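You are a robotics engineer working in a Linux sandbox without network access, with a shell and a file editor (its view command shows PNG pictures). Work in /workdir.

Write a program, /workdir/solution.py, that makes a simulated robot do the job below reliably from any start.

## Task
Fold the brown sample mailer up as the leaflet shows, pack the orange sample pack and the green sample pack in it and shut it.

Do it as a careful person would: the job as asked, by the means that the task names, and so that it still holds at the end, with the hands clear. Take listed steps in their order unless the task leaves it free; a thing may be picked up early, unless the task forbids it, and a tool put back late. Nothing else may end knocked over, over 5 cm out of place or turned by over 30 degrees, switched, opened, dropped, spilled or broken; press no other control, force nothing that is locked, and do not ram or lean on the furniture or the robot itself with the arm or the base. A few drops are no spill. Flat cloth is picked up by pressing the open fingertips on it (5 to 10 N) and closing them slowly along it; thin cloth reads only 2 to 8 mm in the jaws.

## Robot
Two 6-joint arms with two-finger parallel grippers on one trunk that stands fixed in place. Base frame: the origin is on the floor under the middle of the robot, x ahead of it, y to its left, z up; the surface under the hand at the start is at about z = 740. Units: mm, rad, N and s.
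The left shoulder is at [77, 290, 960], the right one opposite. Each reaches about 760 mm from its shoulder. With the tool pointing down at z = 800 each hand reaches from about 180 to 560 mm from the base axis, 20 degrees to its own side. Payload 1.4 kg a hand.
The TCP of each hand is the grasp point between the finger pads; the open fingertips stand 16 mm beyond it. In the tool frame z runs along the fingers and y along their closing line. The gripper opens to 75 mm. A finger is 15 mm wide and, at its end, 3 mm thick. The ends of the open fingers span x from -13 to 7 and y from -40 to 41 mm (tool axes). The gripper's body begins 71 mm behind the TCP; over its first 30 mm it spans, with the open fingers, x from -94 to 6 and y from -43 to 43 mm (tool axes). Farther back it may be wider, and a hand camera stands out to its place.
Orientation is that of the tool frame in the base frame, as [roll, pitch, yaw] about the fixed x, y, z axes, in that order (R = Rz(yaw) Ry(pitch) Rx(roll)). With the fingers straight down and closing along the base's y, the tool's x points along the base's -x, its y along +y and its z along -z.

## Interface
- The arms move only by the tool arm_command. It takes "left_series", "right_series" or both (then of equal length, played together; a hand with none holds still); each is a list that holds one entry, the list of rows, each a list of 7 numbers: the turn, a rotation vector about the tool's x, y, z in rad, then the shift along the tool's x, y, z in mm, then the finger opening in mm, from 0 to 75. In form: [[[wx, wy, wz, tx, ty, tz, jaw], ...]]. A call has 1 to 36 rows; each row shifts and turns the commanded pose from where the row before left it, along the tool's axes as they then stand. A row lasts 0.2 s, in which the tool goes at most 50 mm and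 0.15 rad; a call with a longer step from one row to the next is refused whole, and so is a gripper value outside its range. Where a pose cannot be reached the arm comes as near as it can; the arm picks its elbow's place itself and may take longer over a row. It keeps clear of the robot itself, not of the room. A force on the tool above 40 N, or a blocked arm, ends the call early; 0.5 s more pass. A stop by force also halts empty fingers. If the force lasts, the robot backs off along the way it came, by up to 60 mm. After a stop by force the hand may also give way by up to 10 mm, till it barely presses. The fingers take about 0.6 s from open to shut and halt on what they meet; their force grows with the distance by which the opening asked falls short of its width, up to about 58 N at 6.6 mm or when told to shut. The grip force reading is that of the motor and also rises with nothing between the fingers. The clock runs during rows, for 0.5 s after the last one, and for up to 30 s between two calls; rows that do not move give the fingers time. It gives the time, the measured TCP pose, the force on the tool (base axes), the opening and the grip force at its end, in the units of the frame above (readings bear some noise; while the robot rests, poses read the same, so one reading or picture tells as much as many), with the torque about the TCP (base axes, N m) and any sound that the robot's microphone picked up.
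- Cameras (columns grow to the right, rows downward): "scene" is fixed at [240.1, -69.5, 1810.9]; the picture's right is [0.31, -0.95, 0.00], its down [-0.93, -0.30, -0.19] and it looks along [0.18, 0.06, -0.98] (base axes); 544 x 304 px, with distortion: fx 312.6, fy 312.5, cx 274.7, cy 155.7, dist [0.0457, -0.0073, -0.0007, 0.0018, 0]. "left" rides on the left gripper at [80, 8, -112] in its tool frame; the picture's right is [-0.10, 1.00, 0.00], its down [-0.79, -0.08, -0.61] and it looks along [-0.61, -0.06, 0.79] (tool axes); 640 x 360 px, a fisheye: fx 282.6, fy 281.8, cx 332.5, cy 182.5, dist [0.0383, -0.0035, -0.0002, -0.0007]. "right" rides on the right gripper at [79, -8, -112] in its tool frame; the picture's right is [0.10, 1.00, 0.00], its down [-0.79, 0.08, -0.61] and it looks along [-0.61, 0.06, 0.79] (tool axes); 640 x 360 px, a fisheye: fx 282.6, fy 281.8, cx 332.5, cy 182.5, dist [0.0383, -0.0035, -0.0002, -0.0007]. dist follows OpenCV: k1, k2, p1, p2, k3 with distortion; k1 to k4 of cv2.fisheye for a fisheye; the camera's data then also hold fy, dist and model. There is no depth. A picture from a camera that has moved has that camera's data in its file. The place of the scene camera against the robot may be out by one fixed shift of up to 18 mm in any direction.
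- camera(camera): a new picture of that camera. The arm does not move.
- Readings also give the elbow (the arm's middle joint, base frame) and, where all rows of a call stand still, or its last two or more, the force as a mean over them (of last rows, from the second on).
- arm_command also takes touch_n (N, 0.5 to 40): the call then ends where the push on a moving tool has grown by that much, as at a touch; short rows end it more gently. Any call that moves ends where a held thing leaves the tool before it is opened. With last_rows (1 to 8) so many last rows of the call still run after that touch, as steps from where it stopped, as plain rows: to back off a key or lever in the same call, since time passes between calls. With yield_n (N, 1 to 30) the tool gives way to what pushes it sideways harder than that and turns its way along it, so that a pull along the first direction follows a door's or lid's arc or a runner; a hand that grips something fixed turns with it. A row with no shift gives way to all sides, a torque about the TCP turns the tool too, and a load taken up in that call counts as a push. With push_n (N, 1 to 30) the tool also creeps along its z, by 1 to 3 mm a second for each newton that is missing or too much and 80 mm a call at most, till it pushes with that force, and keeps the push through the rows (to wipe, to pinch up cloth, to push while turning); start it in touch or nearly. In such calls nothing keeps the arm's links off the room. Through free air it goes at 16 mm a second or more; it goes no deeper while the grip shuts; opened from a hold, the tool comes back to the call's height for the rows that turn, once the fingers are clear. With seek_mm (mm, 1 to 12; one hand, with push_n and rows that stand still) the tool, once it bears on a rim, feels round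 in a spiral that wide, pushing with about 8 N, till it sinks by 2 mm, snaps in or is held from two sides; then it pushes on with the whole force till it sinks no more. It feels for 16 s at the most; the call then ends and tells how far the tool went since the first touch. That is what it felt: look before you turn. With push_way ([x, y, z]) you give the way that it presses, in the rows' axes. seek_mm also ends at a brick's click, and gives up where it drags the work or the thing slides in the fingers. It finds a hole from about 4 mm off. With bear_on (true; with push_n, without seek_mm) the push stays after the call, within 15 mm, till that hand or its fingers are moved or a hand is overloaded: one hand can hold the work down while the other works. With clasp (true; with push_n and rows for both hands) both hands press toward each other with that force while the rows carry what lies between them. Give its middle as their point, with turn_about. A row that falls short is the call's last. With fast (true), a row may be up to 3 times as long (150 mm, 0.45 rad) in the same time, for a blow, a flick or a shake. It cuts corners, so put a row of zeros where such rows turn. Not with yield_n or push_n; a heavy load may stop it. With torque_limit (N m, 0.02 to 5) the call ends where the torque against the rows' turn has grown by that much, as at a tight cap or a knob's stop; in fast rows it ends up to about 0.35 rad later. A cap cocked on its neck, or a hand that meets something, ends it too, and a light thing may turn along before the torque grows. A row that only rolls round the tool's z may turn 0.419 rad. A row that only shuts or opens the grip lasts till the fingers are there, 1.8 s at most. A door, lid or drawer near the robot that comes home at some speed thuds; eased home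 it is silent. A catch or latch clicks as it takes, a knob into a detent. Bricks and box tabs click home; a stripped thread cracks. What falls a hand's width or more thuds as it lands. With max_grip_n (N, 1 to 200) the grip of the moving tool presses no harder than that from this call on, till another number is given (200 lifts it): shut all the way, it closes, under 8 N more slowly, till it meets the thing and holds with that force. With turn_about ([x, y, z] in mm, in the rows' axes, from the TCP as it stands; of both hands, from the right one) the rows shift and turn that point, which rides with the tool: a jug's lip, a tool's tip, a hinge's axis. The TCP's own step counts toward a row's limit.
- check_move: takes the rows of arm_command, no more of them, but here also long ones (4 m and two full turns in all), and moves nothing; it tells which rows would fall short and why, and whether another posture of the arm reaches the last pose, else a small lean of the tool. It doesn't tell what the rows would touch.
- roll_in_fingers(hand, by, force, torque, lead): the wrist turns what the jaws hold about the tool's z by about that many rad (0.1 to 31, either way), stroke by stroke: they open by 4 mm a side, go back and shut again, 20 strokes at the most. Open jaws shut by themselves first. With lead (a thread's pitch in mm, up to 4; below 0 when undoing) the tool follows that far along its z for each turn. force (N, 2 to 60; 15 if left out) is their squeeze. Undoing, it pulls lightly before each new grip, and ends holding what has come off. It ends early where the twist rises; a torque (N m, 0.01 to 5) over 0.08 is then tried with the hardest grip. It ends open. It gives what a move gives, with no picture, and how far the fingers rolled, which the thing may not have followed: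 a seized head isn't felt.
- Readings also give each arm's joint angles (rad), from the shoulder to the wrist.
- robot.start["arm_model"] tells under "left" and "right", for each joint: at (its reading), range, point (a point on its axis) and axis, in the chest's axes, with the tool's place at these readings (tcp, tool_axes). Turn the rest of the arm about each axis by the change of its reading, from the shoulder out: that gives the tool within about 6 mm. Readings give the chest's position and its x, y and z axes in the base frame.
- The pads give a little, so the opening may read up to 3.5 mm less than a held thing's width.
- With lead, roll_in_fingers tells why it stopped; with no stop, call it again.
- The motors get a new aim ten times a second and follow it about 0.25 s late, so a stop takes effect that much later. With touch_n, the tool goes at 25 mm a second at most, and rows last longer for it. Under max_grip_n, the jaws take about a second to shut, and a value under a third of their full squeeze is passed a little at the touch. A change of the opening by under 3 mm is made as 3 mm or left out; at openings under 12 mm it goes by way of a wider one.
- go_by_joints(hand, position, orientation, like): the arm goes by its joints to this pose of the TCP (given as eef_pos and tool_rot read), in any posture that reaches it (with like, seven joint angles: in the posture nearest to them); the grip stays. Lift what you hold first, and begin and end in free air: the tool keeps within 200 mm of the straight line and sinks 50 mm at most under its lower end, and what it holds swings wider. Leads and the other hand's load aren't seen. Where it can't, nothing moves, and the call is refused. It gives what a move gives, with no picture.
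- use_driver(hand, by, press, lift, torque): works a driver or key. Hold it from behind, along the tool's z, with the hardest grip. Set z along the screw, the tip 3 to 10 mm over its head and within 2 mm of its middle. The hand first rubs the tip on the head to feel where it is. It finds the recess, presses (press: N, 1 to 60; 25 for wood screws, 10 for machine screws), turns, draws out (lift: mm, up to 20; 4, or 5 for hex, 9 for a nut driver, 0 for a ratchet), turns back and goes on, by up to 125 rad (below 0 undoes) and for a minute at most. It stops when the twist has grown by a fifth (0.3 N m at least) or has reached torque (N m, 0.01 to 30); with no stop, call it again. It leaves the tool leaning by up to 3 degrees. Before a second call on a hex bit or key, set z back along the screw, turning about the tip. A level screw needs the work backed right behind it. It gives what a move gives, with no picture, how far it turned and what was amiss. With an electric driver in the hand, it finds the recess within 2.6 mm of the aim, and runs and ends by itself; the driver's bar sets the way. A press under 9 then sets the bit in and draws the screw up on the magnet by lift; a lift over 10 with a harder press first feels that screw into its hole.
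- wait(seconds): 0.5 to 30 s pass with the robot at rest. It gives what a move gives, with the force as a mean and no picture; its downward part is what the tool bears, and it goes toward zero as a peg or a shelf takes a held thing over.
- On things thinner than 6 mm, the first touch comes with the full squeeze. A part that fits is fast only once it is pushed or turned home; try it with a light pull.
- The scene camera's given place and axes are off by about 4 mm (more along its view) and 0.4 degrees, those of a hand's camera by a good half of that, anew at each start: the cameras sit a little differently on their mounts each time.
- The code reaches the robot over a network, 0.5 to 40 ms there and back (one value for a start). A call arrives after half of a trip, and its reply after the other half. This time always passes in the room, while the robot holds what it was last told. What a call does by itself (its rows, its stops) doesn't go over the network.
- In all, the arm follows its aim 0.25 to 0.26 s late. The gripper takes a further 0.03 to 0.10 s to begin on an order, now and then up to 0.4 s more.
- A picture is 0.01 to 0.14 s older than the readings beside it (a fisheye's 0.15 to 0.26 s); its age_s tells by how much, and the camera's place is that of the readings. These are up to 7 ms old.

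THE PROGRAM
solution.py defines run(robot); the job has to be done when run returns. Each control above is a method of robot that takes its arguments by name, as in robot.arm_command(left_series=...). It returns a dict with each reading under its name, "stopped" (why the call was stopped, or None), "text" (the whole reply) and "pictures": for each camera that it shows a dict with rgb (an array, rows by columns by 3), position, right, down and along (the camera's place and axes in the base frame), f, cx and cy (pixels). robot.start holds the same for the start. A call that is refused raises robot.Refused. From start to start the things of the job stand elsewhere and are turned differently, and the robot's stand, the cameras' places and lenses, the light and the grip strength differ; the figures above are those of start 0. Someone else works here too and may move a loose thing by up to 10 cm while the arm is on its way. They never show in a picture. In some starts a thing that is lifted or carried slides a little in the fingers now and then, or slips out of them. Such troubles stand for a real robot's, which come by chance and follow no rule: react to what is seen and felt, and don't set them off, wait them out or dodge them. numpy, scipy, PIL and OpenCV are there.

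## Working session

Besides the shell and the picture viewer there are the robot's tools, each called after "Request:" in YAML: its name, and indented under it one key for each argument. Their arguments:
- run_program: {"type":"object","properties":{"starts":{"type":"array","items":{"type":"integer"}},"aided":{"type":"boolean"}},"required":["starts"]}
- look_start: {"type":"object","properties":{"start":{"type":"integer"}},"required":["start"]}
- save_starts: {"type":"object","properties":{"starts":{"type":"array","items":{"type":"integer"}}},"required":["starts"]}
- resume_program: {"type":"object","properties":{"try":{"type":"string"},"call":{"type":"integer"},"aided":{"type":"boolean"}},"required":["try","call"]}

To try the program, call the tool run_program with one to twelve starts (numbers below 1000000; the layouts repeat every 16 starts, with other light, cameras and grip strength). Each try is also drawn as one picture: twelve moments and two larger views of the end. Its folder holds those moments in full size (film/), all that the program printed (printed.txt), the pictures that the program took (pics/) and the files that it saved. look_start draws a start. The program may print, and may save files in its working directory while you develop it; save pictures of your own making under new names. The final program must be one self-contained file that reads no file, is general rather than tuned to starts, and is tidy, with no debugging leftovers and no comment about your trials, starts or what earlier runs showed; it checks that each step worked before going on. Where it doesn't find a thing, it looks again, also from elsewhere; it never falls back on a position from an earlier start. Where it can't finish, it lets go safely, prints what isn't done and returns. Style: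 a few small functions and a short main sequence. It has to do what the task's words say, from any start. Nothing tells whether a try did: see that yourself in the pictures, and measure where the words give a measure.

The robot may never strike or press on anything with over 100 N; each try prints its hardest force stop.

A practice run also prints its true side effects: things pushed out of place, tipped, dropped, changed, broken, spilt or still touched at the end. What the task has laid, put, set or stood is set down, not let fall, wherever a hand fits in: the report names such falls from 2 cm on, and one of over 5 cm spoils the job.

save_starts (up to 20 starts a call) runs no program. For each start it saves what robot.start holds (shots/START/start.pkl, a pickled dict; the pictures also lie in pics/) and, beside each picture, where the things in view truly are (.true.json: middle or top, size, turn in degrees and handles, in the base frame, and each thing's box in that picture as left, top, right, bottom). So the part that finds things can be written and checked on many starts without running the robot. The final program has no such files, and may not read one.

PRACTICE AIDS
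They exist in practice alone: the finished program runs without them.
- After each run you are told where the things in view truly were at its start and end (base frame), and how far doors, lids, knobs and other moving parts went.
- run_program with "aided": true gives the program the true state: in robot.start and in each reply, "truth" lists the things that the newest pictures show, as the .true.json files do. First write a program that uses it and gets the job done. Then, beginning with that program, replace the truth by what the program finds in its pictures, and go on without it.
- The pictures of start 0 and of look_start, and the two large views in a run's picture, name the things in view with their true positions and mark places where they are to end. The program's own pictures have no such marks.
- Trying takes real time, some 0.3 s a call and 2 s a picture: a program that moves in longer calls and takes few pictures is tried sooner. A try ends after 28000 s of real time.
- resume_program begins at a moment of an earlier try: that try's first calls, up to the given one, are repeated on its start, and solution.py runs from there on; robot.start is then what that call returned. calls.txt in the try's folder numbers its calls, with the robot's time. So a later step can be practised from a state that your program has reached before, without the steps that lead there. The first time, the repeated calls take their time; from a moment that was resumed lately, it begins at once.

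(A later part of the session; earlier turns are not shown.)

View /workdir/v/a.png

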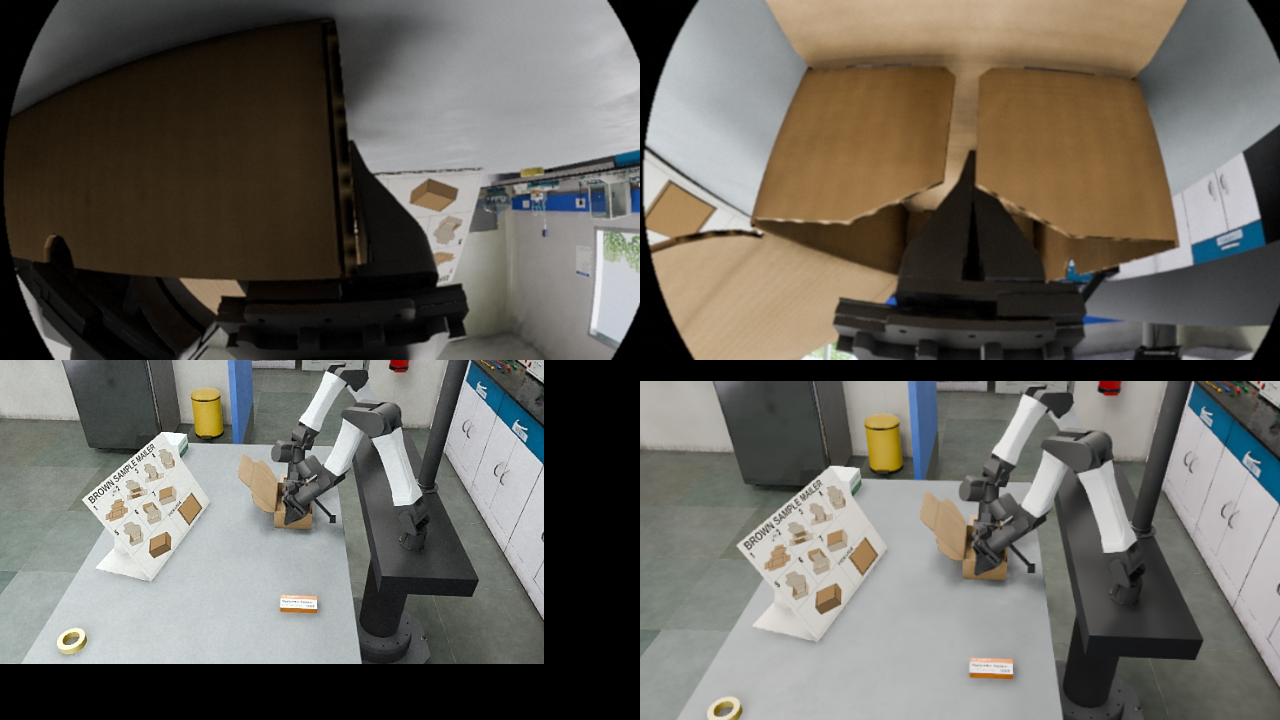

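```bash
cd /workdir && wc -l src/*.py && cat src/a_geom.py src/b_mailer.py
```

```text
  163 src/a_geom.py
   58 src/b_mailer.py
  167 src/b_vision.py
  326 src/c_motion.py
  428 src/d_tray.py
  134 src/e_packs.py
  217 src/f_lid.py
 1493 total
"""Fold a mailer up from its flat blank, put two sample packs in it and shut it."""
import re
from collections import namedtuple
from functools import partial

import cv2
import numpy as np
from scipy.ndimage import map_coordinates
from scipy.optimize import least_squares
from scipy.spatial.transform import Rotation

# ---------------------------------------------------------------- geometry

SIDE = {"left": 1, "right": -1}
OTHER = {"left": "right", "right": "left"}
PACK = {"left": "orange", "right": "green"}
TABLE = 740.0
CARD = 3.0
DOWN = np.diag([-1.0, 1.0, -1.0])
UP = np.array([0.0, 0.0, 1.0])
TIP = np.array([0.0, 0.0, 16.0])
# Where the work is brought (x, y, yaw) so that both arms reach around it, and where the packs wait meanwhile.
TRAY_PLACE, TUCK_PLACE, LID_PLACE = np.array([[386.0, 0, 0], [388, 5, -2], [376, 0, -1]])
NEAREST_TO_PINCH, NEAREST_TO_TIP = 358, 338
ASIDE = {"left": (360.0, 440.0), "right": (400.0, -385.0)}
norm = np.linalg.norm


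def sin(deg):
    return np.sin(np.radians(deg))


def cos(deg):
    return np.cos(np.radians(deg))


def turn(vector):
    return Rotation.from_rotvec(vector).as_matrix()


def turn_vector(R):
    return Rotation.from_matrix(R).as_rotvec()


def rx(deg):
    c, s = cos(deg), sin(deg)
    return np.array([[1, 0, 0], [0, c, -s], [0, s, c]])


def ry(deg):
    c, s = cos(deg), sin(deg)
    return np.array([[c, 0, s], [0, 1, 0], [-s, 0, c]])


def rz(deg):
    c, s = cos(deg), sin(deg)
    return np.array([[c, -s, 0], [s, c, 0], [0, 0, 1]])


def compose(a, b):
    """Poses are pairs (position, rotation matrix); b is given in a's frame."""
    return a[0] + a[1] @ b[0], a[1] @ b[1]


def inverse(a):
    return -a[1].T @ a[0], a[1].T


# ---------------------------------------------------------------- arm model (joint angles in degrees)

JOINT_MIN = np.array([-148.0, -88, 2, -88, 2, -118])
JOINT_MAX = np.array([173.0, 118, 175, 88, 178, 118])
FLANGE = np.array([[0, 0, 1.0], [0, 1, 0], [-1, 0, 0]])


def chain(side, q):
    """The TCP pose, and a point on and the direction of each joint's axis."""
    r1 = rz(-side * q[0])
    r2 = r1 @ ry(q[1])
    r3 = r2 @ ry(q[2] - 90)
    r4 = r3 @ ry(q[3])
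    r5 = r4 @ rz(side * (q[4] - 90))
    r6 = r5 @ rx(-side * q[5])
    points = np.cumsum([[60, 300 * side, 960], r1 @ [20, 0, 0], r2 @ [0, 0, 264], r3 @ [245, 0, 60],
                        r4 @ [74, 0, 0], [0, 0, 0]], axis=0)
    axes = np.array([[0, 0, -side], r1[:, 1], r1[:, 1], r1[:, 1], side * r4[:, 2], -side * r5[:, 0]])
    return (points[5] + r6 @ [166.3, 0, -44], r6 @ FLANGE), points, axes


def joints_for(side, pose):
    """Joint angles for a TCP pose, and the room left to the nearest limit (below 0: out of reach)."""
    p, R = pose
    wrist = p - R @ [44, 0, 166.3] - [60, 300 * side, 960]
    heading = np.degrees(np.arctan2(wrist[1], wrist[0]))
    M = rz(-heading) @ R @ FLANGE.T
    yaw, pitch = np.degrees([np.arcsin(np.clip(M[1, 0], -1, 1)), np.arctan2(-M[2, 0], M[0, 0])])
    M = rz(-yaw) @ ry(-pitch) @ M
    roll = np.degrees(np.arctan2(M[2, 1], M[1, 1]))
    r, _, z = [np.hypot(wrist[0], wrist[1]) - 20, 0, wrist[2]] - ry(pitch) @ [74, 0, 0]
    a, b = 264.0, np.hypot(245, 60)
    d = np.hypot(r, z)
    shoulder = np.degrees(np.arctan2(r, z) - np.arccos(np.clip((a * a + d * d - b * b) / (2 * a * d), -1, 1)))
    elbow = np.degrees(np.arccos(np.clip((d * d - a * a - b * b) / (2 * a * b), -1, 1)) + np.arctan2(60, 245))
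    q = np.array([-side * heading, shoulder, elbow, pitch - shoulder - elbow + 90, 90 + side * yaw, -side * roll])
    return q, min((q - JOINT_MIN).min(), (JOINT_MAX - q).min(), a + b - d)


def error_modes(side, q):
    """Columns: how each possible flaw of the arm shifts (mm) and turns (rad) the TCP."""
    (p, R), points, axes = chain(side, q)

    def twist(axis, centre):
        return np.radians(np.r_[np.cross(axis, p - centre), axis])

    masses = [1.25, 0.85, 0.46, 0.35, 0.6]
    centres = np.vstack([(points[1:4] + points[2:5]) / 2, points[4] + np.outer([20, 75], R[:, 2])])
    load = [axes[i] @ np.cross(masses[i - 1:] @ (centres[i - 1:] - points[i]), [0, 0, -0.00981]) for i in (1, 2, 3)]
    offsets = [twist(a, c) for a, c in zip(axes, points)]
    shifts = [np.r_[a, 0, 0, 0] for a in [*R.T, *np.eye(3)]]
    leans = [twist(a, p) for a in R.T[:2]] + [twist(a, [350, 100 * side, 800]) for a in np.eye(3)]
    return np.array(offsets + shifts + leans + [offsets[i + 1] * (load[i] - m) for i, m in enumerate((7, 4, 0))]).T


ERROR_MEAN = np.r_[np.zeros(15), -1.3, 0, 0.1, 0.2, 0.6]
ERROR_SPREAD = np.r_[0.7, 1, 1.2, 2, 2, 3, [2.5] * 3, [6] * 3, 1.5, 1.5, 0.8, 0.8, 0.8, 0.07, 0.2, 0.5]


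# ---------------------------------------------------------------- cameras

def given_pose(pic):
    u, _, v = np.linalg.svd(np.array([pic["right"], pic["down"], pic["along"]], float).T)
    return np.array(pic["position"], float), u @ v


def project(pic, pose, points):
    X, k = (np.asarray(points, float) - pose[0]) @ pose[1], pic["dist"]
    if pic["model"] == "fisheye":
        r = np.hypot(X[..., 0], X[..., 1]) + 1e-9
        t = np.arctan2(r, X[..., 2])
        g = t * np.polyval([*k[::-1], 1], np.minimum(t, 1.6) ** 2) / r
        x, y = X[..., 0] * g, X[..., 1] * g
    else:
        a, b = X[..., 0] / np.maximum(X[..., 2], 1), X[..., 1] / np.maximum(X[..., 2], 1)
        r2 = np.minimum(a * a + b * b, 3)
        g = np.polyval([k[4], k[1], k[0], 1], r2)
        x = a * g + 2 * k[2] * a * b + k[3] * (r2 + 2 * a * a)
        y = b * g + 2 * k[3] * a * b + k[2] * (r2 + 2 * b * b)
    return np.stack([x * pic["f"] + pic["cx"], y * pic["fy"] + pic["cy"]], -1)


def rays(pic, pose, pixels):
    K = np.array([[pic["f"], 0, pic["cx"]], [0, pic["fy"], pic["cy"]], [0, 0, 1]])
    undistort = cv2.fisheye.undistortPoints if pic["model"] == "fisheye" else cv2.undistortPoints
    flat = undistort(np.array(pixels, float).reshape(-1, 1, 2), K, np.array(pic["dist"], float)).reshape(-1, 2)
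    return np.c_[flat, np.ones(len(flat))] @ pose[1].T


def top_view(pic, pose, xs, ys, z):
    """The picture as it falls on a level plane: rows follow xs, columns ys."""
    X, Y = np.meshgrid(xs, ys, indexing="ij")
    uv = project(pic, pose, np.stack([X, Y, np.full(X.shape, z)], -1)).astype(np.float32)
    return cv2.remap(pic["rgb"], uv[..., 0], uv[..., 1], cv2.INTER_LINEAR)


# ---------------------------------------------------------------- the mailer
# Mailer frame: origin on the table under the middle of the floor panel, u toward the lid, v to the left.
# A panel: the one it hangs on, a point of their crease, the way from the crease into it, its outline when flat.

def mirrored(half):
    return half + [(u, -v) for u, v in half[::-1]]


EAR = [(65, 94.8), (122.3, 94.8), (119.7, 127.3), (106.3, 151.3), (68, 151.3), (65, 148)]
WING = [(127.5, 86.7), (127.5, 93), (129, 98), (138, 112.5), (157.5, 129.2), (178.3, 140.4), (218.2, 140.4), (237.6, 86.7)]
INNER = [(-58.8, 168), (-56, 227.8), (-46, 227.8), (-45, 231), (-21, 231), (-20, 227.8)]
PANELS = {"floor": (None, (0, 0), (1, 0), mirrored([(-61.5, 98.2), (61.5, 98.2)])),
          "front": ("floor", (-61.5, 0), (-1, 0), mirrored([(-113.5, 3), (-117, 8), (-124, 10), (-124, 94.8), (-61.5, 94.8)])),
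          "back": ("floor", (61.5, 0), (1, 0), mirrored([(61.5, 94.8), (124.6, 94.8)])),
          "lid": ("back", (124.6, 0), (1, 0), mirrored([(124.6, 86.7), (244, 86.7)])),
          "tuck": ("lid", (244, 0), (1, 0), mirrored([(244, 82.8), (284, 81.8), (295, 74.6), (300.4, 62.5)]))}
for _hand, _side in SIDE.items():
    for _name, _parent, _crease, _outline in (
            ("front ear", "front", 94.8, [(-u, v) for u, v in EAR]), ("back ear", "back", 94.8, EAR), ("wing", "lid", 86.7, WING),
            ("outer", "floor", 98.2, [(-63, 98.2), (-63, 161), (63, 161), (63, 98.2)]),
            ("rim", _hand + " outer", 161, [(-59.1, 161), (-58.8, 168), (58.8, 168), (59.1, 161)]),
            ("inner", _hand + " rim", 168, INNER + [(-u, v) for u, v in INNER[::-1]])):
        PANELS[_hand + " " + _name] = _parent, (0, _crease * _side), (0, _side), [(u, v * _side) for u, v in _outline]


def fold(angles):
    """Each panel's pose (from its flat place to its folded one) at these crease angles; those left out are 0."""
    poses = {None: (np.zeros(3), np.eye(3))}
    for name, (parent, crease, way, _) in PANELS.items():
        R, pivot = turn(np.radians(angles.get(name, 0)) * np.array([way[1], -way[0], 0])), np.array([*crease, CARD / 2])
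        poses[name] = compose(poses[parent], (pivot - R @ pivot, R))
    return poses


def frame(place):
    return np.array([place[0], place[1], TABLE]), rz(place[2])


def folded(shape, owner, points):
    """Where points of the flat blank are in the base frame. A shape is x, y, yaw and then the creases' angles."""
    poses = fold(dict(zip(CREASES, shape[3:])))
    p, R = (np.array(part)[owner] for part in zip(*[compose(frame(shape), poses[name]) for name in PANELS]))
    return p + np.einsum("nij,nj->ni", R, points)


def edge_samples():
    """Along all panels' sides: the panel's number, a point and the direction there that leads off the panel."""
    for owner, (_, _, _, outline) in enumerate(PANELS.values()):
        polygon = np.array(outline if cv2.contourArea(np.float32(outline), True) < 0 else outline[::-1], float)
        for a, b in zip(polygon, np.roll(polygon, -1, 0)):
            n = int(norm(b - a) // 4)
            for i in range(n):
                yield owner, [*(a + (b - a) * (i + 0.5) / n), CARD], [a[1] - b[1], b[0] - a[0], 0] / norm(b - a)


CREASES = list(PANELS)[1:]
OWNER, EDGE_POINTS, EDGE_NORMALS = map(np.array, zip(*edge_samples()))
```

```bash
cd /workdir && cat src/c_motion.py
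```

```text
# ---------------------------------------------------------------- moving the hands

FRICTION = np.array([0.05, 0.27, 0.25, 0.52, 0.53, 0.5])
STIFFNESS = np.radians([240e3, 240e3, 240e3, 15e3, 15e3, 9e3])
FREE = np.zeros(6)
HAND_CORNERS = np.array([[x, y * s, z] for x, y, z in ((98, 22, -110), (6, 62, -60), (-94, 62, -70), (-85, 45, -170)) for s in (1, -1)])
TRUNK_FRONT, TRUNK_TOP = 170, 870


class Failed(Exception):
    pass


def check(good, trouble):
    if not good:
        raise Failed(trouble)


class Stop(namedtuple("Stop", "p R jaw load")):
    """A point of a hand's way, in the mailer frame: the fingertips' middle, the tool's axes, the opening, and the
    force and torque (N, N mm) that the hand is to exert there."""

    def moved(self, shift):
        return self._replace(p=self.p + shift)


class Arm:
    """What one arm was last told, and how its true pose differs from the one that it reads."""

    def __init__(self, hand, state):
        self.hand, self.side = hand, SIDE[hand]
        self.flaws, self.mount = ERROR_MEAN.copy(), MOUNT[hand]
        self.jaw = float(np.clip(state[hand + "_finger_gap"], 0, 75))
        self.restart(state)

    def restart(self, state):
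        self.told = self.read(state)
        self.q = joints_for(self.side, self.told)[0]
        self.lead, self.trim = np.zeros(6), np.zeros(3)
        self.aim, self.load = self.true(self.told), FREE

    def recover(self, state):
        """After a stop under load the standing command is not quite known; at rest in free air the reading tells it."""
        self.told = compose(compose(self.read(state), inverse(chain(self.side, self.q)[0])), self.told)

    def read(self, state):
        return (np.array(state[self.hand + "_eef_pos"], float),
                Rotation.from_euler("xyz", state[self.hand + "_tool_rot"]).as_matrix())

    def error(self, pose):
        return error_modes(self.side, joints_for(self.side, pose)[0]) @ self.flaws

    def true(self, read):
        e = self.error(read)
        return read[0] + e[:3], turn(e[3:]) @ read[1]

    def reading_for(self, pose):
        read = pose
        for _ in range(2):
            e = self.error(read)
            read = pose[0] - e[:3], turn(-e[3:]) @ pose[1]
        return read

    def room(self, pose):
        return joints_for(self.side, self.reading_for(pose))[1]

    def row(self, pose, jaw, load):
        """The next row toward a true pose; each joint is led by as much as friction and the load hold it back."""
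        load = self.load + (load - self.load) / max(1, norm((load - self.load)[:3]) / 8)
        p, R = self.reading_for(pose)
        q = joints_for(self.side, (p + self.trim, R))[0]
        self.lead = np.clip(self.lead + (q - self.q) / 0.15, -1, 1)
        _, points, axes = chain(self.side, q)
        ahead = FRICTION * self.lead + np.c_[np.cross(axes, p - points), axes] @ load / STIFFNESS
        told = chain(self.side, np.clip(q + ahead, JOINT_MIN + 0.5, JOINT_MAX - 0.5))[0]
        shift, R = compose(inverse(self.told), told)
        w = turn_vector(R)
        shift, w = shift / max(1, norm(shift) / 49), w / max(1, norm(w) / 0.148)
        self.told = compose(self.told, (shift, turn(w)))
        self.q, self.aim, self.jaw, self.load = q, pose, jaw, load
        return [float(x) for x in (*w, *shift, jaw)]


class Cell:
    """The two arms and the mailer's place. Hand poses are those of the fingertips' middle in the mailer frame."""

    def __init__(self, robot):
        self.robot, self.state = robot, robot.start
        self.arms = {hand: Arm(hand, robot.start) for hand in SIDE}
        self.place, self.angles, self.seen, self.locked, self.clicks = np.zeros(3), {}, {}, {}, 0
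        self.scene = given_pose(robot.start["pictures"]["scene"])
        self.found_x, self.pitch_on_pack = None, dict.fromkeys(SIDE, 0)

    def frame(self):
        return frame(self.place)

    def shape(self):
        return np.r_[self.place, [self.angles.get(name, 0) for name in CREASES]]

    def to_base(self, p, R):
        return compose(self.frame(), (np.asarray(p, float) - R @ TIP, R))

    def from_base(self, pose):
        p, R = compose(inverse(self.frame()), pose)
        return p + R @ TIP, R

    def aim(self, hand):
        return self.from_base(self.arms[hand].aim)

    def tip(self, hand):
        arm = self.arms[hand]
        return self.from_base(arm.true(arm.read(self.state)))

    def gap(self, hand):
        return self.state[hand + "_finger_gap"]

    def pressure(self, hand):
        return self.state[hand + "_wrist_force"][2]

    def room(self, hand, stop):
        """Degrees to the nearest joint limit, or a like measure for the hand's distance from the trunk if that is less."""
        p, R = self.to_base(stop.p, stop.R)
        x, _, z = (p + HAND_CORNERS @ R.T).T
        return min(self.arms[hand].room((p, R)), np.maximum(x - TRUNK_FRONT, z - TRUNK_TOP).min() / 4)

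    def line(self, hand, stops, speed=100):
        """Rows' poses, openings and loads on straight lines through the stops."""
        arm, path = self.arms[hand], []
        (p0, R0), jaw0, load0 = self.aim(hand), arm.jaw, arm.load
        for p, R, jaw, load in stops:
            w, load = turn_vector(R0.T @ R), (load.reshape(2, 3) @ self.frame()[1].T).ravel()
            n = int(max(norm(p - p0) / (0.2 * speed), norm(w) / min(0.11, 0.002 * speed), norm((load - load0)[:3]) / 8))
            for t in np.arange(1, n + 2) / (n + 1):
                path.append((self.to_base(p0 + (p - p0) * t, R0 @ turn(w * t)), jaw0 + (jaw - jaw0) * t,
                             load0 + (load - load0) * t))
            p0, R0, jaw0, load0 = p, R, jaw, load
        return path

    def swing(self, hand, pose, jaw):
        """Rows' poses that go by the joints to a TCP pose in the base frame."""
        arm = self.arms[hand]
        q0, q1 = (joints_for(arm.side, arm.reading_for(p))[0] for p in (arm.aim, pose))
        n = 1
        while True:
            poses = [chain(arm.side, q0 + (q1 - q0) * i / n)[0] for i in range(n + 1)]
            longest = max(max(norm(a[0] - b[0]) / 38, norm(turn_vector(a[1].T @ b[1])) / 0.115)
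                          for a, b in zip(poses, poses[1:]))
            if longest <= 1:
                return [(arm.true(p), jaw, FREE) for p in poses[1:]]
            n = int(n * longest) + 1

    def play(self, paths, rest=0, **options):
        """Send the hands along their paths. Card that slides off the pads ends a call; the rest is then sent anew."""
        for hand, path in paths.items():
            check(all(self.arms[hand].room(pose) > -12 for pose, _, _ in path), "the %s hand does not reach there" % hand)
        first, n = 0, max(map(len, paths.values())) + rest
        while first < n:
            series = {hand + "_series": [[self.arms[hand].row(*path[min(i, len(path) - 1)])
                                          for i in range(first, min(n, first + 36))]] for hand, path in paths.items()}
            self.state = self.robot.arm_command(**series, **options)
            self.clicks += str(self.state.get("heard")).count("click")
            stop = self.state["stopped"] or ("out of reach" if "out of reach" in self.state["text"] else "")
            for hand, arm in self.arms.items() if stop else ():
                paths.setdefault(hand, [(arm.aim, arm.jaw, arm.load)])
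                arm.restart(self.state)
            if "left the tool" in stop:
                first += int(re.search(r"row (\d+)|$", stop).group(1) or 36)
                n = max(n, first + 4)
            elif stop:
                raise Failed("a move was stopped: " + stop)
            else:
                first += 36

    def go(self, hand, *stops, speed=100, rest=0, **options):
        self.play({hand: self.line(hand, stops, speed)}, rest, **options)

    def go_both(self, stops_of_side, hands=SIDE, speed=100, rest=0, **options):
        self.play({hand: self.line(hand, stops_of_side(SIDE[hand]), speed) for hand in hands}, rest, **options)

    def travel(self, rest=0, **stops):
        self.play({hand: self.swing(hand, self.to_base(p, R), jaw) for hand, (p, R, jaw, _) in stops.items()}, rest)

    def grip(self, hand, jaw, force=200):
        arm = self.arms[hand]
        self.play({hand: [(arm.aim, jaw, arm.load)]}, rest=2, max_grip_n=force)
        return self.gap(hand)

    def wait(self, seconds):
        self.state = self.robot.wait(seconds=seconds)

    def settle(self, hand, within):
        """Trim the command till the fingertips rest where they are aimed."""
        arm = self.arms[hand]
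        for _ in range(4):
            miss = self.aim(hand)[0] - self.tip(hand)[0]
            if norm(miss) < within:
                break
            arm.trim = np.clip(arm.trim + 0.9 * self.frame()[1] @ miss, -8, 8)
            self.play({hand: [(arm.aim, arm.jaw, arm.load)]}, rest=1)

    def picture(self, camera):
        return self.robot.camera(camera=camera)["pictures"][camera]

    def view(self, camera):
        arm = self.arms.get(camera)
        return self.picture(camera), compose(arm.true(arm.read(self.state)), arm.mount) if arm else self.scene, (1, 0.15)


def tool(yaw, pitch=0, roll=0):
    """Fingers down with the camera on the -u side, then leaned (pitch > 0: the tips toward the camera's side;
    roll > 0: the tips to the left as the camera sees it) and turned about the vertical."""
    return rz(yaw) @ rx(roll) @ ry(pitch) @ DOWN


def free(point, R, jaw=0):
    return Stop(np.array(point, float), R, jaw, FREE)


def at(point, R, gap=0, finger=0, push=(0, 0, 0)):
    """A stop that puts a fingertip (finger: 1 or -1 along the tool's y, 0 for both) over the point with its lowest
    corner at the point's height, and pushes there with the given force."""
    tip = R @ [0, finger * (gap / 2 + 1.4), 0]
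    sag = 6.5 * abs(R[2, 0]) + (1.4 if finger else gap / 2 + 2.8) * abs(R[2, 1])
    return Stop(np.add(point, sag * UP) - tip, R, gap, np.r_[push, np.cross(tip + R @ TIP, push)])


# ---------------------------------------------------------------- measuring

def watch_pose(hand):
    return np.array([400.0, 227 * SIDE[hand], 979]), tool(-90 * SIDE[hand], -28)


def watch(cell, *hands):
    for hand in hands:
        cell.arms[hand].trim = np.zeros(3)
    cell.play({h: cell.swing(h, watch_pose(h), 75) for h in hands}, rest=2, max_grip_n=200)


def blank_from_above(cell):
    pic = cell.picture("scene")
    place, score = find_blank(pic, given_pose(pic))
    check(score > 0.3, "the flat mailer is not to be seen")
    flat = np.zeros(len(CREASES))
    return pic, fit_mailer([(pic, given_pose(pic), (0, 0))], np.r_[place, flat], np.r_[20, 20, 8, flat], (6, 3, 2))[0][:3]


def calibrate(cell):
    """Find the flat blank and measure arms and cameras on it; once more if it has been moved meanwhile."""
    cell.angles, cell.seen = dict.fromkeys(CREASES, 0), {}
    watch(cell, *SIDE)
    pic, place = blank_from_above(cell)
    for _ in range(3):
        cell.place = before = place
        survey(cell)
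        pic, place = blank_from_above(cell)
        if norm((place - before) * [1, 1, 3]) < 5:
            cell.scene = fit_mailer([(pic, given_pose(pic), (12, 0.5))], cell.shape(), 0, (10, 6, 3, 2))[1][0][1]
            cell.found_x = cell.found_x or cell.place[0]
            return
    raise Failed("the mailer does not lie still")


def survey(cell):
    """Look at the flat blank from poses like those of the work; fit the arms' flaws and the blank's place."""
    shots = []
    for hand, arm in cell.arms.items():
        s, taken = arm.side, [(cell.picture(hand), arm.read(cell.state))]
        for x, y, z, yaw, pitch, roll in ((520, 110, 120, -90, -20, 0), (400, 20, 100, -90, -30, 0), (300, -20, 100, -90, -10, 0),
                                          (400, 0, 130, 0, 0, 0), (420, 70, 90, 80, 35, 0), (420, 60, 110, 30, 0, -35),
                                          (390, 150, 110, 0, -25, -40), (400, 95, 120, 0, -40, 0), (370, 200, 80, 0, -5, 0)):
            cell.play({hand: cell.swing(hand, (np.array([x, y * s, TABLE + z]), tool(yaw * s, pitch, roll * s)), 75)}, rest=3)
            taken.append((cell.picture(hand), arm.read(cell.state)))
        watch(cell, hand)
        arm.mount = camera_mount(hand, [pic for pic, _ in taken])
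        for pic, read in taken:
            shape, (view,) = fit_mailer([(pic, compose(arm.true(read), arm.mount), (20, 5))], cell.shape(), 0, (40, 25, 15, 8, 4, 2))
            matches = outline_matches(*view[:2], shape, 2)
            if len(matches[0]) > 90:
                shots.append((arm, pic, read, error_modes(s, joints_for(s, read)[0]), matches))
                adjust(cell, shots)


def adjust(cell, shots):
    n = len(ERROR_MEAN)

    def flaws(x, arm):
        return ERROR_MEAN + ERROR_SPREAD * (x[3:3 + n] if arm.side > 0 else x[3 + n:])

    def residuals(x):
        out = []
        for arm, pic, read, modes, (_, points, uv, normals) in shots:
            e = modes @ flaws(x, arm)
            camera = compose((read[0] + e[:3], turn(e[3:]) @ read[1]), arm.mount)
            out.append(((project(pic, compose(inverse(frame(cell.place + 50 * x[:3])), camera), points) - uv) * normals).sum(1))
        return np.concatenate(out)

    x = robust_step(residuals, robust_step(residuals, np.zeros(3 + 2 * n), 10), 1.5)
    cell.place = cell.place + 50 * x[:3]
    for arm in cell.arms.values():
        read = arm.reading_for(arm.aim)
        arm.flaws = flaws(x, arm)
        arm.aim = arm.true(read)


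def look(cell, *hands):
    """Bring these hands (both, if none is named) to their watch poses and measure the mailer's place and creases."""
    hands = hands or tuple(SIDE)
    watch(cell, *hands)
    cell.angles.update(cell.locked)
    cell.seen.update(cell.locked)
    views, guess = [cell.view(camera) for camera in (*hands, "scene")], cell.shape()
    worked = [i for i, name in enumerate(CREASES, 3) if cell.angles.get(name, 0) != cell.seen.get(name, 0)]
    spread = np.r_[20, 20, 8, np.where(abs(guess[3:]) > 3, 4, 1.0) * [name not in cell.locked for name in CREASES]]
    spread[worked] = 12
    shape, moved = fit_mailer(views, guess, spread)
    if support(shape, moved) < 40 * len(views):
        starts = [guess + np.r_[x, y, yaw, [0] * len(CREASES)] for x in (-50, 0, 50) for y in (-50, 0, 50) for yaw in (-15, 0, 15)]
        shape, moved = max((fit_mailer(views, start, spread) for start in starts), key=lambda fit: support(*fit))
    for i in worked:
        trials = [np.r_[shape[:i], angle, shape[i + 1:]] for angle in range(-56, 130, 7)]
        best = max(trials, key=lambda trial: support(trial, moved, 4))
        if support(best, moved, 4) > support(shape, moved, 4) + 7:
            shape, moved = fit_mailer(views, best, spread, (7, 4, 2, 2))
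    cell.place, cell.angles = shape[:3], dict(zip(CREASES, shape[3:]))
    cell.seen = dict(cell.angles)
```

```bash
cd /workdir && cat src/d_tray.py
```

```text
# ---------------------------------------------------------------- holding and shifting the mailer

def lift(cell, hand, z):
    (p, R), jaw = cell.aim(hand), cell.arms[hand].jaw
    cell.go(hand, free(p + UP, R, jaw), free([*p[:2], max(z, p[2])], R, jaw))


def bear_down(cell, hand, stop, wanted):
    """The hand has come to this stop: add to its push till it reads nearly the wanted force."""
    for _ in range(3):
        if cell.pressure(hand) < 0.9 * wanted:
            more = min(6, 0.9 * (wanted - cell.pressure(hand)) + 0.5)
            stop = stop._replace(load=stop.load * (1 - more / stop.load[2]))
            cell.go(hand, stop)
    check(cell.pressure(hand) > 0.5 * wanted, "the fingers do not bear on the card")


def touch_down(cell, hand, stop_at, high, low, force):
    """Lower the hand step by step till it bears with this force; gives the height that it was told last."""
    for z in np.arange(high, low, -1.5):
        cell.go(hand, stop_at(z))
        if cell.pressure(hand) > force:
            break
    return z


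def pin(cell, hand, u, v, R, high, drag=0):
    """Hold the floor down with the shut fingers."""
    pressing = at([u, v, CARD], R, push=(drag, 0, -17))
    cell.travel(**{hand: at([u, v, high], R)})
    cell.go(hand, at([u, v, 9], R), at([u, v, 4], R))
    cell.go(hand, pressing)
    bear_down(cell, hand, pressing, 26)


def is_down(cell, hand):
    return cell.aim(hand)[0][2] < 45


def unpin(cell, hand):
    if is_down(cell, hand):
        stop = free(*cell.aim(hand))
        cell.go(hand, stop.moved(UP), stop.moved(30 * UP), stop.moved([0, 45 * SIDE[hand], 105]))
        watch(cell, hand)


def clamp(cell, hand):
    """Take hold of the finished side wall."""
    s, R = SIDE[hand], tool(0, -50)
    cell.travel(**{hand: at([-20, 200 * s, 110], R, 40)})
    cell.go(hand, at([-30, 95 * s, 90], R, 40), at([-18, 95 * s, 30], R, 40), rest=1)
    check(cell.grip(hand, 0, 25) > 5, "the side wall is not in the jaws")
    cell.go(hand, at([-18, 95 * s, 30], R, push=-5 * UP))


def unclamp(cell, hand):
    s, R = SIDE[hand], tool(0, -44)
    cell.go(hand, free(*cell.aim(hand)))
    cell.grip(hand, 34)
    cell.go(hand, at([-14, 95 * s, 78], R, 34), at([-14, 220 * s, 92], R, 34))
    watch(cell, hand)


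def steady(cell, hand):
    """Have this hand hold the mailer while the other works, unless it does so already."""
    if is_down(cell, hand):
        return
    if hand + " outer" in cell.locked:
        clamp(cell, hand)
    else:
        pin(cell, hand, 0, 25 * SIDE[hand], tool(-85 * SIDE[hand], -30), 100)


def slide(cell, goal):
    """Slide the mailer under the fingertips of both hands, which run ahead by as much as it has been seen to lag."""
    lag = {1: 9, -1: 9}

    def spot(place, s):
        return compose(frame(place), (spots[s], DOWN))[0]

    def touch(s, z, force=0, t=0):
        ahead = cell.frame()[1].T @ ways[s] * lag[s] * t * (force > 0)
        return at(spots[s] + z * UP + ahead, tool(-90 * s - start[2] - move[2] * t, -15), push=-force * UP)

    for _ in range(6):
        start, move = cell.place, goal - cell.place
        if norm(move * [1, 0.8, 3]) < 7:
            return
        spots = {s: rz(-move[2] / 2 - start[2]) @ [0, 100 * s, 0] for s in lag}
        ways = {s: spot(goal, s) - spot(start, s) for s in lag}
        ways = {s: way / max(norm(way), 4) for s, way in ways.items()}
        cell.travel(**{hand: touch(s, 60) for hand, s in SIDE.items()})
        cell.go_both(lambda s: [touch(s, 12)])
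        cell.go_both(lambda s: [touch(s, 4), touch(s, CARD, 5)], speed=30)
        for hand, s in SIDE.items():
            bear_down(cell, hand, touch(s, CARD, 5), 9)
        paths = {hand: [] for hand in SIDE}
        for t in np.linspace(0, 1, int(norm(move * [1, 1, 2]) / 8) + 6):
            cell.place = start + move * t
            for hand, s in SIDE.items():
                paths[hand].append((cell.to_base(*touch(s, CARD, 5, t)[:2]), 0, cell.arms[hand].load))
        cell.play(paths, rest=1)
        cell.go_both(lambda s: [touch(s, 8, 0, 1), touch(s, 60, 0, 1)])
        look(cell)
        for s in lag:
            lag[s] = np.clip(lag[s] + 0.7 * (spot(goal, s) - spot(cell.place, s)) @ ways[s], 2, 25)
    check(norm((goal - cell.place) * [1, 0.8, 3]) < 14, "the mailer does not come to its place")


def lay_square(cell, nearest):
    """Lay the blank square before the robot, about as far out as it was found: between table edge and leaflet."""
    slide(cell, np.array([np.clip(cell.found_x, nearest, TRAY_PLACE[0]), 0, 0]))


def lay_blank(cell):
    lay_square(cell, NEAREST_TO_PINCH)
    calibrate(cell)


# ---------------------------------------------------------------- folding the tray
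# The card springs back by about two fifths, so whatever has to stand by itself is bent well beyond upright.

def pinch_up(cell, hand, name, crease, length, yaw, pitch, top):
    """Start a crease: grip the flat panel from its edge to just behind the crease, press down and roll the hand."""
    way, crease = np.r_[PANELS[name][2], 0.0], np.r_[crease, 0.0]
    outer, jaw = int(np.sign(tool(yaw)[:, 1] @ way)), min(75, length + 12)
    R = tool(yaw, pitch, -3 * outer)

    def rolled(roll):
        behind = np.interp(roll, [0, top], [9, 2])
        stop = at(crease - way * (behind + 1.5) + CARD * UP, tool(yaw, pitch - max(roll, 0) * 0.3, outer * roll),
                  length + behind - roll / 20, -outer, -24 * UP)
        return stop._replace(jaw=length + behind - 3 - roll / 15)

    cell.travel(**{hand: at(crease + way * (length + 8) + 80 * UP, R, jaw, outer)})
    cell.go(hand, at(crease + way * (length + 8) + 4 * UP, R, jaw, outer), max_grip_n=200)
    cell.settle(hand, 1)
    cell.go(hand, at(crease + way * (length + 7), R, jaw, outer),
            at(crease + way * (length + 1.5), R, jaw, outer, -2 * UP), speed=15)
    cell.go(hand, at(crease + way * (length - jaw - 1.5) + CARD * UP, R, jaw, -outer, -24 * UP), speed=25)
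    cell.go(hand, rolled(-3)._replace(jaw=length + 6), rest=2, max_grip_n=16)
    cell.angles[name] = top - 25
    for half in (0, top / 2):
        cell.go(hand, *map(rolled, np.linspace(half, half + top / 2, 4)), speed=40)
    cell.go(hand, rolled(top)._replace(load=rolled(top).load / 3))
    cell.go(hand, at(crease - way * 3 + 4 * UP, rolled(top).R, 75, -outer), rest=2, max_grip_n=200)
    cell.go(hand, at(crease + way * length / 2 + 70 * UP, R, 75))
    look(cell)


def start_side(cell, hand):
    """Turn up the end of the side strip, so that a finger gets under it."""
    for _ in range(3):
        if cell.angles[hand + " inner"] <= 10:
            pinch_up(cell, hand, hand + " inner", (-10, 168 * SIDE[hand]), 59.8, 0, -8, 40)
    check(cell.angles[hand + " inner"] > 10, "the side strip still lies flat")


def overbend(cell, hand, stop, end, angle, top, flex, most):
    """Follow an end wall's arc to the top angle, pushing the harder the more the hand lags, and let the crease set."""
    force = 6
    for _ in range(40):
        cell.go(hand, stop(angle, force), speed=40)
        lag = (cell.aim(hand)[0] - cell.tip(hand)[0]) @ [-end * sin(angle), 0, cos(angle)] + flex * force
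        if angle == top and (lag < 2 or force >= most):
            break
        force = np.clip(force + np.interp(angle, [110, 150], [0.25, 0.5]) * np.clip(lag, -6, 10), 3, most)
        angle = min(top, angle + 10 * (lag < 8))
    check(cell.pressure(hand) > 5.5, "the wall slipped from the fingers")
    cell.go(hand, stop(angle, force * 0.6))
    cell.wait(7)


def under_lid(a, jaw=26, v=70, back=None, lag=8):
    """The left hand's open fingers around the lid's left edge, when the lid points at a degrees."""
    R = tool(0, -9 - (v - 70) / 7 + np.interp(a, [60, 140], [0, 8]), -np.interp(a, [50, 110, 140], [81, 68, 66]))
    R, back = R @ rz(max(a - lag, 3)), back or a
    return free([61.5 + 63 * cos(back) + 77 * cos(a), v, 63 * sin(back) + 77 * sin(a)] - R @ [6.5, jaw / 2, 0], R, jaw)


def holding_lid(back, a, jaw=0, force=0):
    """The left hand's fingers on the lid, pushing the back wall's top along its arc."""
    up_lid, push = 77 * np.array([cos(a), 0, sin(a)]), force * np.array([-sin(back), 0, cos(back)])
    R = ry(-a) @ tool(0, 28, -90)
    return Stop(up_lid + [61.5 + 63 * cos(back), 68, 1.5 + 63 * sin(back)], R, jaw,
                np.r_[push, np.cross(R @ TIP - up_lid, push)])


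def lid_rise(cell):
    """How high the lid will be with the front wall pressed down, in degrees about the back wall's crease."""
    return cell.angles["back"] + 0.55 * cell.angles["lid"] + 0.9 * cell.angles["front"]


def take_lid(cell):
    """Press the turned-up front wall down, which tips the blank; catch the lid, hold the floor and raise the lid."""
    def press(u, z, roll, jaw, finger, force):
        return at([u, -15, z], tool(90, -25, roll), jaw, finger, -force * UP)

    under, holding_floor = max(4.5, lid_rise(cell) - 14), press(-30, 3, -2, 20, -1, 19)
    cell.travel(right=press(-106, 80, -12, 75, 1, 0))
    cell.go("right", press(-106, 30, -12, 75, 1, 0), press(-106, 16, -12, 75, 1, 3), speed=50)
    touch_down(cell, "right", lambda z: press(-106, z, -12, 75, 1, 3), 12, -2, 9)
    cell.travel(left=under_lid(max(25, under), 75, 185))
    cell.go("left", under_lid(under, 75, 170), under_lid(under, 75), speed=80)
    cell.go("left", under_lid(max(22, under + 9)), speed=60)
    cell.angles["back"] += 5
    cell.go("right", press(-30, 3, 0, 75, -1, 16), press(-30, 3, 14, 75, -1, 19), speed=40)
    cell.go("right", press(-30, 3, 14, 20, -1, 19), holding_floor, speed=20)
    bear_down(cell, "right", holding_floor, 28)
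    cell.go("left", *map(under_lid, np.linspace(max(25, under + 12), 80, 12)), speed=90)
    cell.go("left", holding_lid(80, 87, 14), speed=40)
    check(cell.grip("left", 0, 45) > 0.8, "the lid is not in the jaws")


def raise_back(cell):
    for _ in range(3):
        if lid_rise(cell) < 15:
            lay_square(cell, NEAREST_TO_PINCH)
            pinch_up(cell, "right", "front", (-61.5, 35), 62.5, 90, -14, 45)
    check(lid_rise(cell) > 13, "the front wall still lies flat")
    lay_square(cell, NEAREST_TO_TIP)
    take_lid(cell)
    cell.angles.update({"front": 10, "back": 85, "lid": -41, "left back ear": -45, "right back ear": -45})
    overbend(cell, "left", lambda back, force: holding_lid(back, np.interp(back, [80, 105, 150], [87, 76, 80]), 0, force),
             end=1, angle=88, top=164, flex=0.25, most=24)
    cell.go("left", *[holding_lid(back, 80) for back in range(154, 93, -5)], speed=60)
    cell.grip("left", 40)
    cell.go("left", under_lid(72, 50, 70, 94, 0), under_lid(50, 60, 70, 94, 0), under_lid(50, 60, 190, 94, 0))
    lift(cell, "right", 70)
    look(cell)
    check(cell.angles["back"] > 68, "the back wall does not stand")


def behind_front(a, force=5, off=0, lowest=0):
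    """The right hand's fingertips under or behind the front wall, pushing it up."""
    upright = np.clip((a - 60) / 40, 0, 1)
    r, outward = 62 - 12 * upright, np.interp(a, [10, 15, 35, 60, 110, 130], [-2, -6, -6, 0, 0, 1])
    z = 1.5 + r * sin(a) - 14 * (1 - upright) - (2 + off) * cos(a) * upright
    push = [force * sin(a) - outward * cos(a), 0, (force * cos(a) + outward * sin(a)) * np.clip((a - 15) / 15, 0, 1)]
    return at([-61.5 - r * cos(a) - (4 + off) * sin(a), -25, max(lowest, z)], tool(90, -43, -12), push=push)


def raise_front(cell):
    slide(cell, TRAY_PLACE)
    if cell.angles["front"] < 7:
        pinch_up(cell, "right", "front", (-61.5, 35), 62.5, 90, -14, 35)
    R = behind_front(0).R
    cell.travel(right=at([-135, -25, 70], R), left=at([20, 220, 130], tool(-45, -35)))
    pin(cell, "left", 16, 8, tool(-90, -44), 80, drag=-2)
    z = touch_down(cell, "right", lambda z: at([-131, -25, z], R), 10, -3, 6)
    stroke = [behind_front(a, lowest=z + 3) for a in range(10, 46, 5)]
    cell.angles["front"] = 45
    cell.go("right", *stroke, at([-131, -25, z + 9], R), *stroke[1:], speed=40)
    overbend(cell, "right", behind_front, end=-1, angle=46, top=156, flex=0.15, most=17)
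    cell.angles.update({"front": 88, "left front ear": -24, "right front ear": -24})
    cell.go("right", *[behind_front(a, 0, 8) for a in range(145, 75, -10)], speed=80)
    lift(cell, "right", 100)
    look(cell, "right")
    check(cell.angles["front"] > 70, "the front wall does not stand")


def behind_ear(s, end, a, r=42, off=0, dv=0, z=None):
    """Shut fingers behind an ear (end: 1 back, -1 front) that is turned in by a degrees, r from its crease."""
    lean = np.interp(a, [-40, -5, 35, 100, 150], [3, 17, 17, -15, -24] if end > 0 else [0, 16, 16, 0, 0])
    yaw = np.interp(a, [20, 100], [93, 82]) if end > 0 else 76
    R = ry(end * lean) @ tool(yaw * s, np.interp(a, [-40, 0, 90], [40, 36, 32]))
    point = [end * (61.5 - r * sin(a) + (off + 4) * cos(a)), s * (94.8 + dv + r * cos(a) + (off + 1.5) * sin(a)),
             z or np.interp(a, [-40, 0, 70, 160], [34, 24, 30, 16])]
    return free(point - R @ [6.5, 0, 0], R)


def fold_ear(cell, hand, end):
    s = SIDE[hand]
    behind = partial(behind_ear, s, end)
    outside = behind(-55, 62, dv=45)
    cell.travel(**{hand: at([outside.p[0] * 0.7, 230 * s, 130], tool(20 * s, 5))})
    cell.travel(**{hand: outside.moved(30 * UP)})
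    cell.go(hand, behind(-65, 62, dv=20), behind(-65, 62, dv=-12), behind(-45, 56, dv=-18), behind(-20, 56, dv=-18), speed=70)
    cell.go(hand, *[behind(a, np.interp(a, [30, 70], [38, 42])) for a in np.linspace(0, 162, 28)], speed=50, rest=3)
    cell.wait(5)
    cell.go(hand, *[behind(a, off=3, z=16) for a in (130, 110, 90, 70)], behind(60, dv=60, z=50))


def fold_ears(cell, hand):
    if is_down(cell, hand):
        unpin(cell, hand)
        look(cell)
    steady(cell, OTHER[hand])
    look(cell, hand)
    for end, name in ((-1, hand + " front ear"), (1, hand + " back ear")):
        for _ in range(2):
            if cell.angles[name] < 70:
                cell.angles[name] = 90
                fold_ear(cell, hand, end)
                look(cell, hand)
        check(cell.angles[name] > 70, "the %s does not stay in" % name)


def draw_ends_together(cell):
    """Squeeze the tops of the two left ears toward each other, which draws both end walls inward."""
    R = tool(86, 50)

    def astride(z, jaw, force=0):
        return at([2, 72, z], R, jaw, push=-force * UP)

    cell.travel(left=at([0, 170, 90], R, 72))
    cell.go("left", at([0, 150, 85], R, 72), astride(80, 72))
    cell.go("left", astride(66, 72), astride(58, 72, 5), speed=30)
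    cell.go("left", astride(55, 56, 8), astride(52, 38, 9), speed=8, rest=1)
    cell.go("left", astride(80, 38), at([0, 170, 110], R))
    cell.angles.update(front=90, back=90)


def ease_end_out(cell, end, reach):
    """Push an end wall that leans inward to just beyond upright."""
    def inside(u, z=52):
        return free([end * u, 54, z], tool(76, 20))

    cell.travel(left=at([0, 170, 110], tool(76, 20)))
    cell.go("left", inside(10, 100), inside(40, 90), inside(44))
    cell.go("left", inside(48), speed=20)
    cell.settle("left", 0.7)
    cell.go("left", inside(reach), speed=15, rest=1)
    cell.go("left", inside(45), inside(20, 100), at([0, 170, 120], tool(60, 20)))


def square_ends(cell):
    """The inner walls only go down between end walls that stand upright or lean out a little."""
    reach = {"front": 56, "back": 56}
    for _ in range(7):
        low, high = sorted(reach, key=cell.angles.get)
        if cell.angles[low] > 85 and cell.angles[high] < 90.3:
            return
        cell.travel(left=at([0, 230, 130], tool(20, 5)))
        if cell.angles[low] > 85:
            ease_end_out(cell, 1 if high == "back" else -1, reach[high])
            look(cell, "left")
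            reach[high] += np.interp(cell.angles[high], [84, 88, 90.3], [-2, 0, 1.2])
        else:
            draw_ends_together(cell)
            look(cell, "left")
    check(all(84 < cell.angles[end] < 91 for end in reach), "the end walls are not upright")


def raise_side(cell, hand):
    """Get the shut fingers under the end of the side strip and swing it upright."""
    s = SIDE[hand]

    def under(a, r):
        R = tool(0, np.interp(a, [40, 90], [-22, -47]), -s * np.interp(a, [0, 30, 90], [47, 50, 30]))
        return at([np.interp(a, [40, 90], [-3, 17]), s * (101 + r * cos(a)), r * sin(a)], R)

    cell.travel(**{hand: under(30, 165)})
    cell.go(hand, under(6, 150))
    cell.go(hand, under(0.8, 140), speed=40)
    cell.settle(hand, 1)
    cell.go(hand, under(0.9, 122), speed=40)
    cell.go(hand, *[under(a, np.interp(a, [5, 30, 90], [119, 112, 108])) for a in (*range(5, 85, 10), 87)], speed=80)


def roll_side(cell, hand):
    """The inner finger (at v, z) rolls the strip over the ears while the outer one (at w) backs the outer wall.
    A strip that is half rolled already is taken from above."""
    def stop(v, z, w, roll):
        return at([20, s * v, z], tool(0, -47, -roll * s), (w - v) / cos(roll), -s)

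    s = SIDE[hand]
    if cell.angles[hand + " rim"] < 20:
        way = [(81, 111, 101, 28), (69, 107, 107, 27), (60, 99, 112, 25), (52, 89, 114, 23)]
        cell.angles[hand + " outer"] = 20
        raise_side(cell, hand)
    else:
        way = [(86, 83, 152, 27), (66, 81, 131, 25)]
        cell.travel(**{hand: stop(90, 135, 156, 27)})
    way += [(47, 78, 113, 22), (46, 64, 112, 20), (48, 49, 110, 16), (55, 35, 104, 12), (66, 25, 102, 6), (78, 21, 102, 2)]
    cell.angles.update({hand + " outer": 52, hand + " rim": 43, hand + " inner": 71})
    cell.go(hand, *[stop(*point) for point in way], stop(87, 20, 100, 0), speed=50, rest=1)
    check(cell.tip(hand)[0][2] < 45, "the inner wall does not go down")


def lock_tabs(cell, hand):
    """With the fingers astride the wall, the gripper's body presses its top down till the tabs click into the floor.
    The fingers keep the inner wall over the slots, so lightly that it can still slide."""
    s, clicks = SIDE[hand], cell.clicks

    def astride(z, force, jaw, outward=0):
        return Stop(np.array([24, (101 - max(jaw, 10) / 2) * s, z]), tool(0, -47), jaw, np.r_[0, outward * s, -force, 0, 0, 0.0])

    def press(jaw, enough, outward=0):
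        for i in range(12):
            cell.go(hand, astride(max(10, 13.7 - 0.6 * i), 2.5 + 2 * i, jaw, outward), speed=20, rest=2)
            if cell.clicks > clicks or i and cell.pressure(hand) > enough:
                return

    cell.go(hand, astride(16, 0, 13), astride(14, 2, 19), speed=20, max_grip_n=200)
    press(19, 23)
    for attempt in range(30):
        cell.go(hand, astride(17, 0, 14 + attempt % 3), speed=20)
        if cell.clicks > clicks:
            break
        cell.go(hand, astride(17, 0, 0), rest=8, max_grip_n=2 + attempt % 2)
        check(cell.gap(hand) > 6, "the side wall is not in the jaws")
        if cell.state[hand + "_grasp_force"] < 15:
            cell.go(hand, astride(16, 0, 0, 8), speed=20, rest=3)
            press(0, 26 + attempt / 7, 8)
    check(cell.clicks > clicks, "the tabs do not click")
    cell.locked.update({hand + " outer": 90, hand + " rim": 88, hand + " inner": 91, hand + " front ear": 90, hand + " back ear": 90})
    cell.go(hand, astride(12.5, 6, 14), rest=2)
    cell.go(hand, astride(9, 3, 14))
    cell.go(hand, astride(9, 3, 0), rest=2, max_grip_n=25)


def close_side(cell, hand):
    unpin(cell, hand)
    steady(cell, OTHER[hand])
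    look(cell, hand)
    if hand + " outer" not in cell.locked:
        roll_side(cell, hand)
        lock_tabs(cell, hand)


def release_tray(cell):
    for hand in ("right", "left"):
        if is_down(cell, hand):
            cell.go(hand, free(*cell.aim(hand)).moved(9 * UP), speed=20)
            unclamp(cell, hand)
    look(cell)
```

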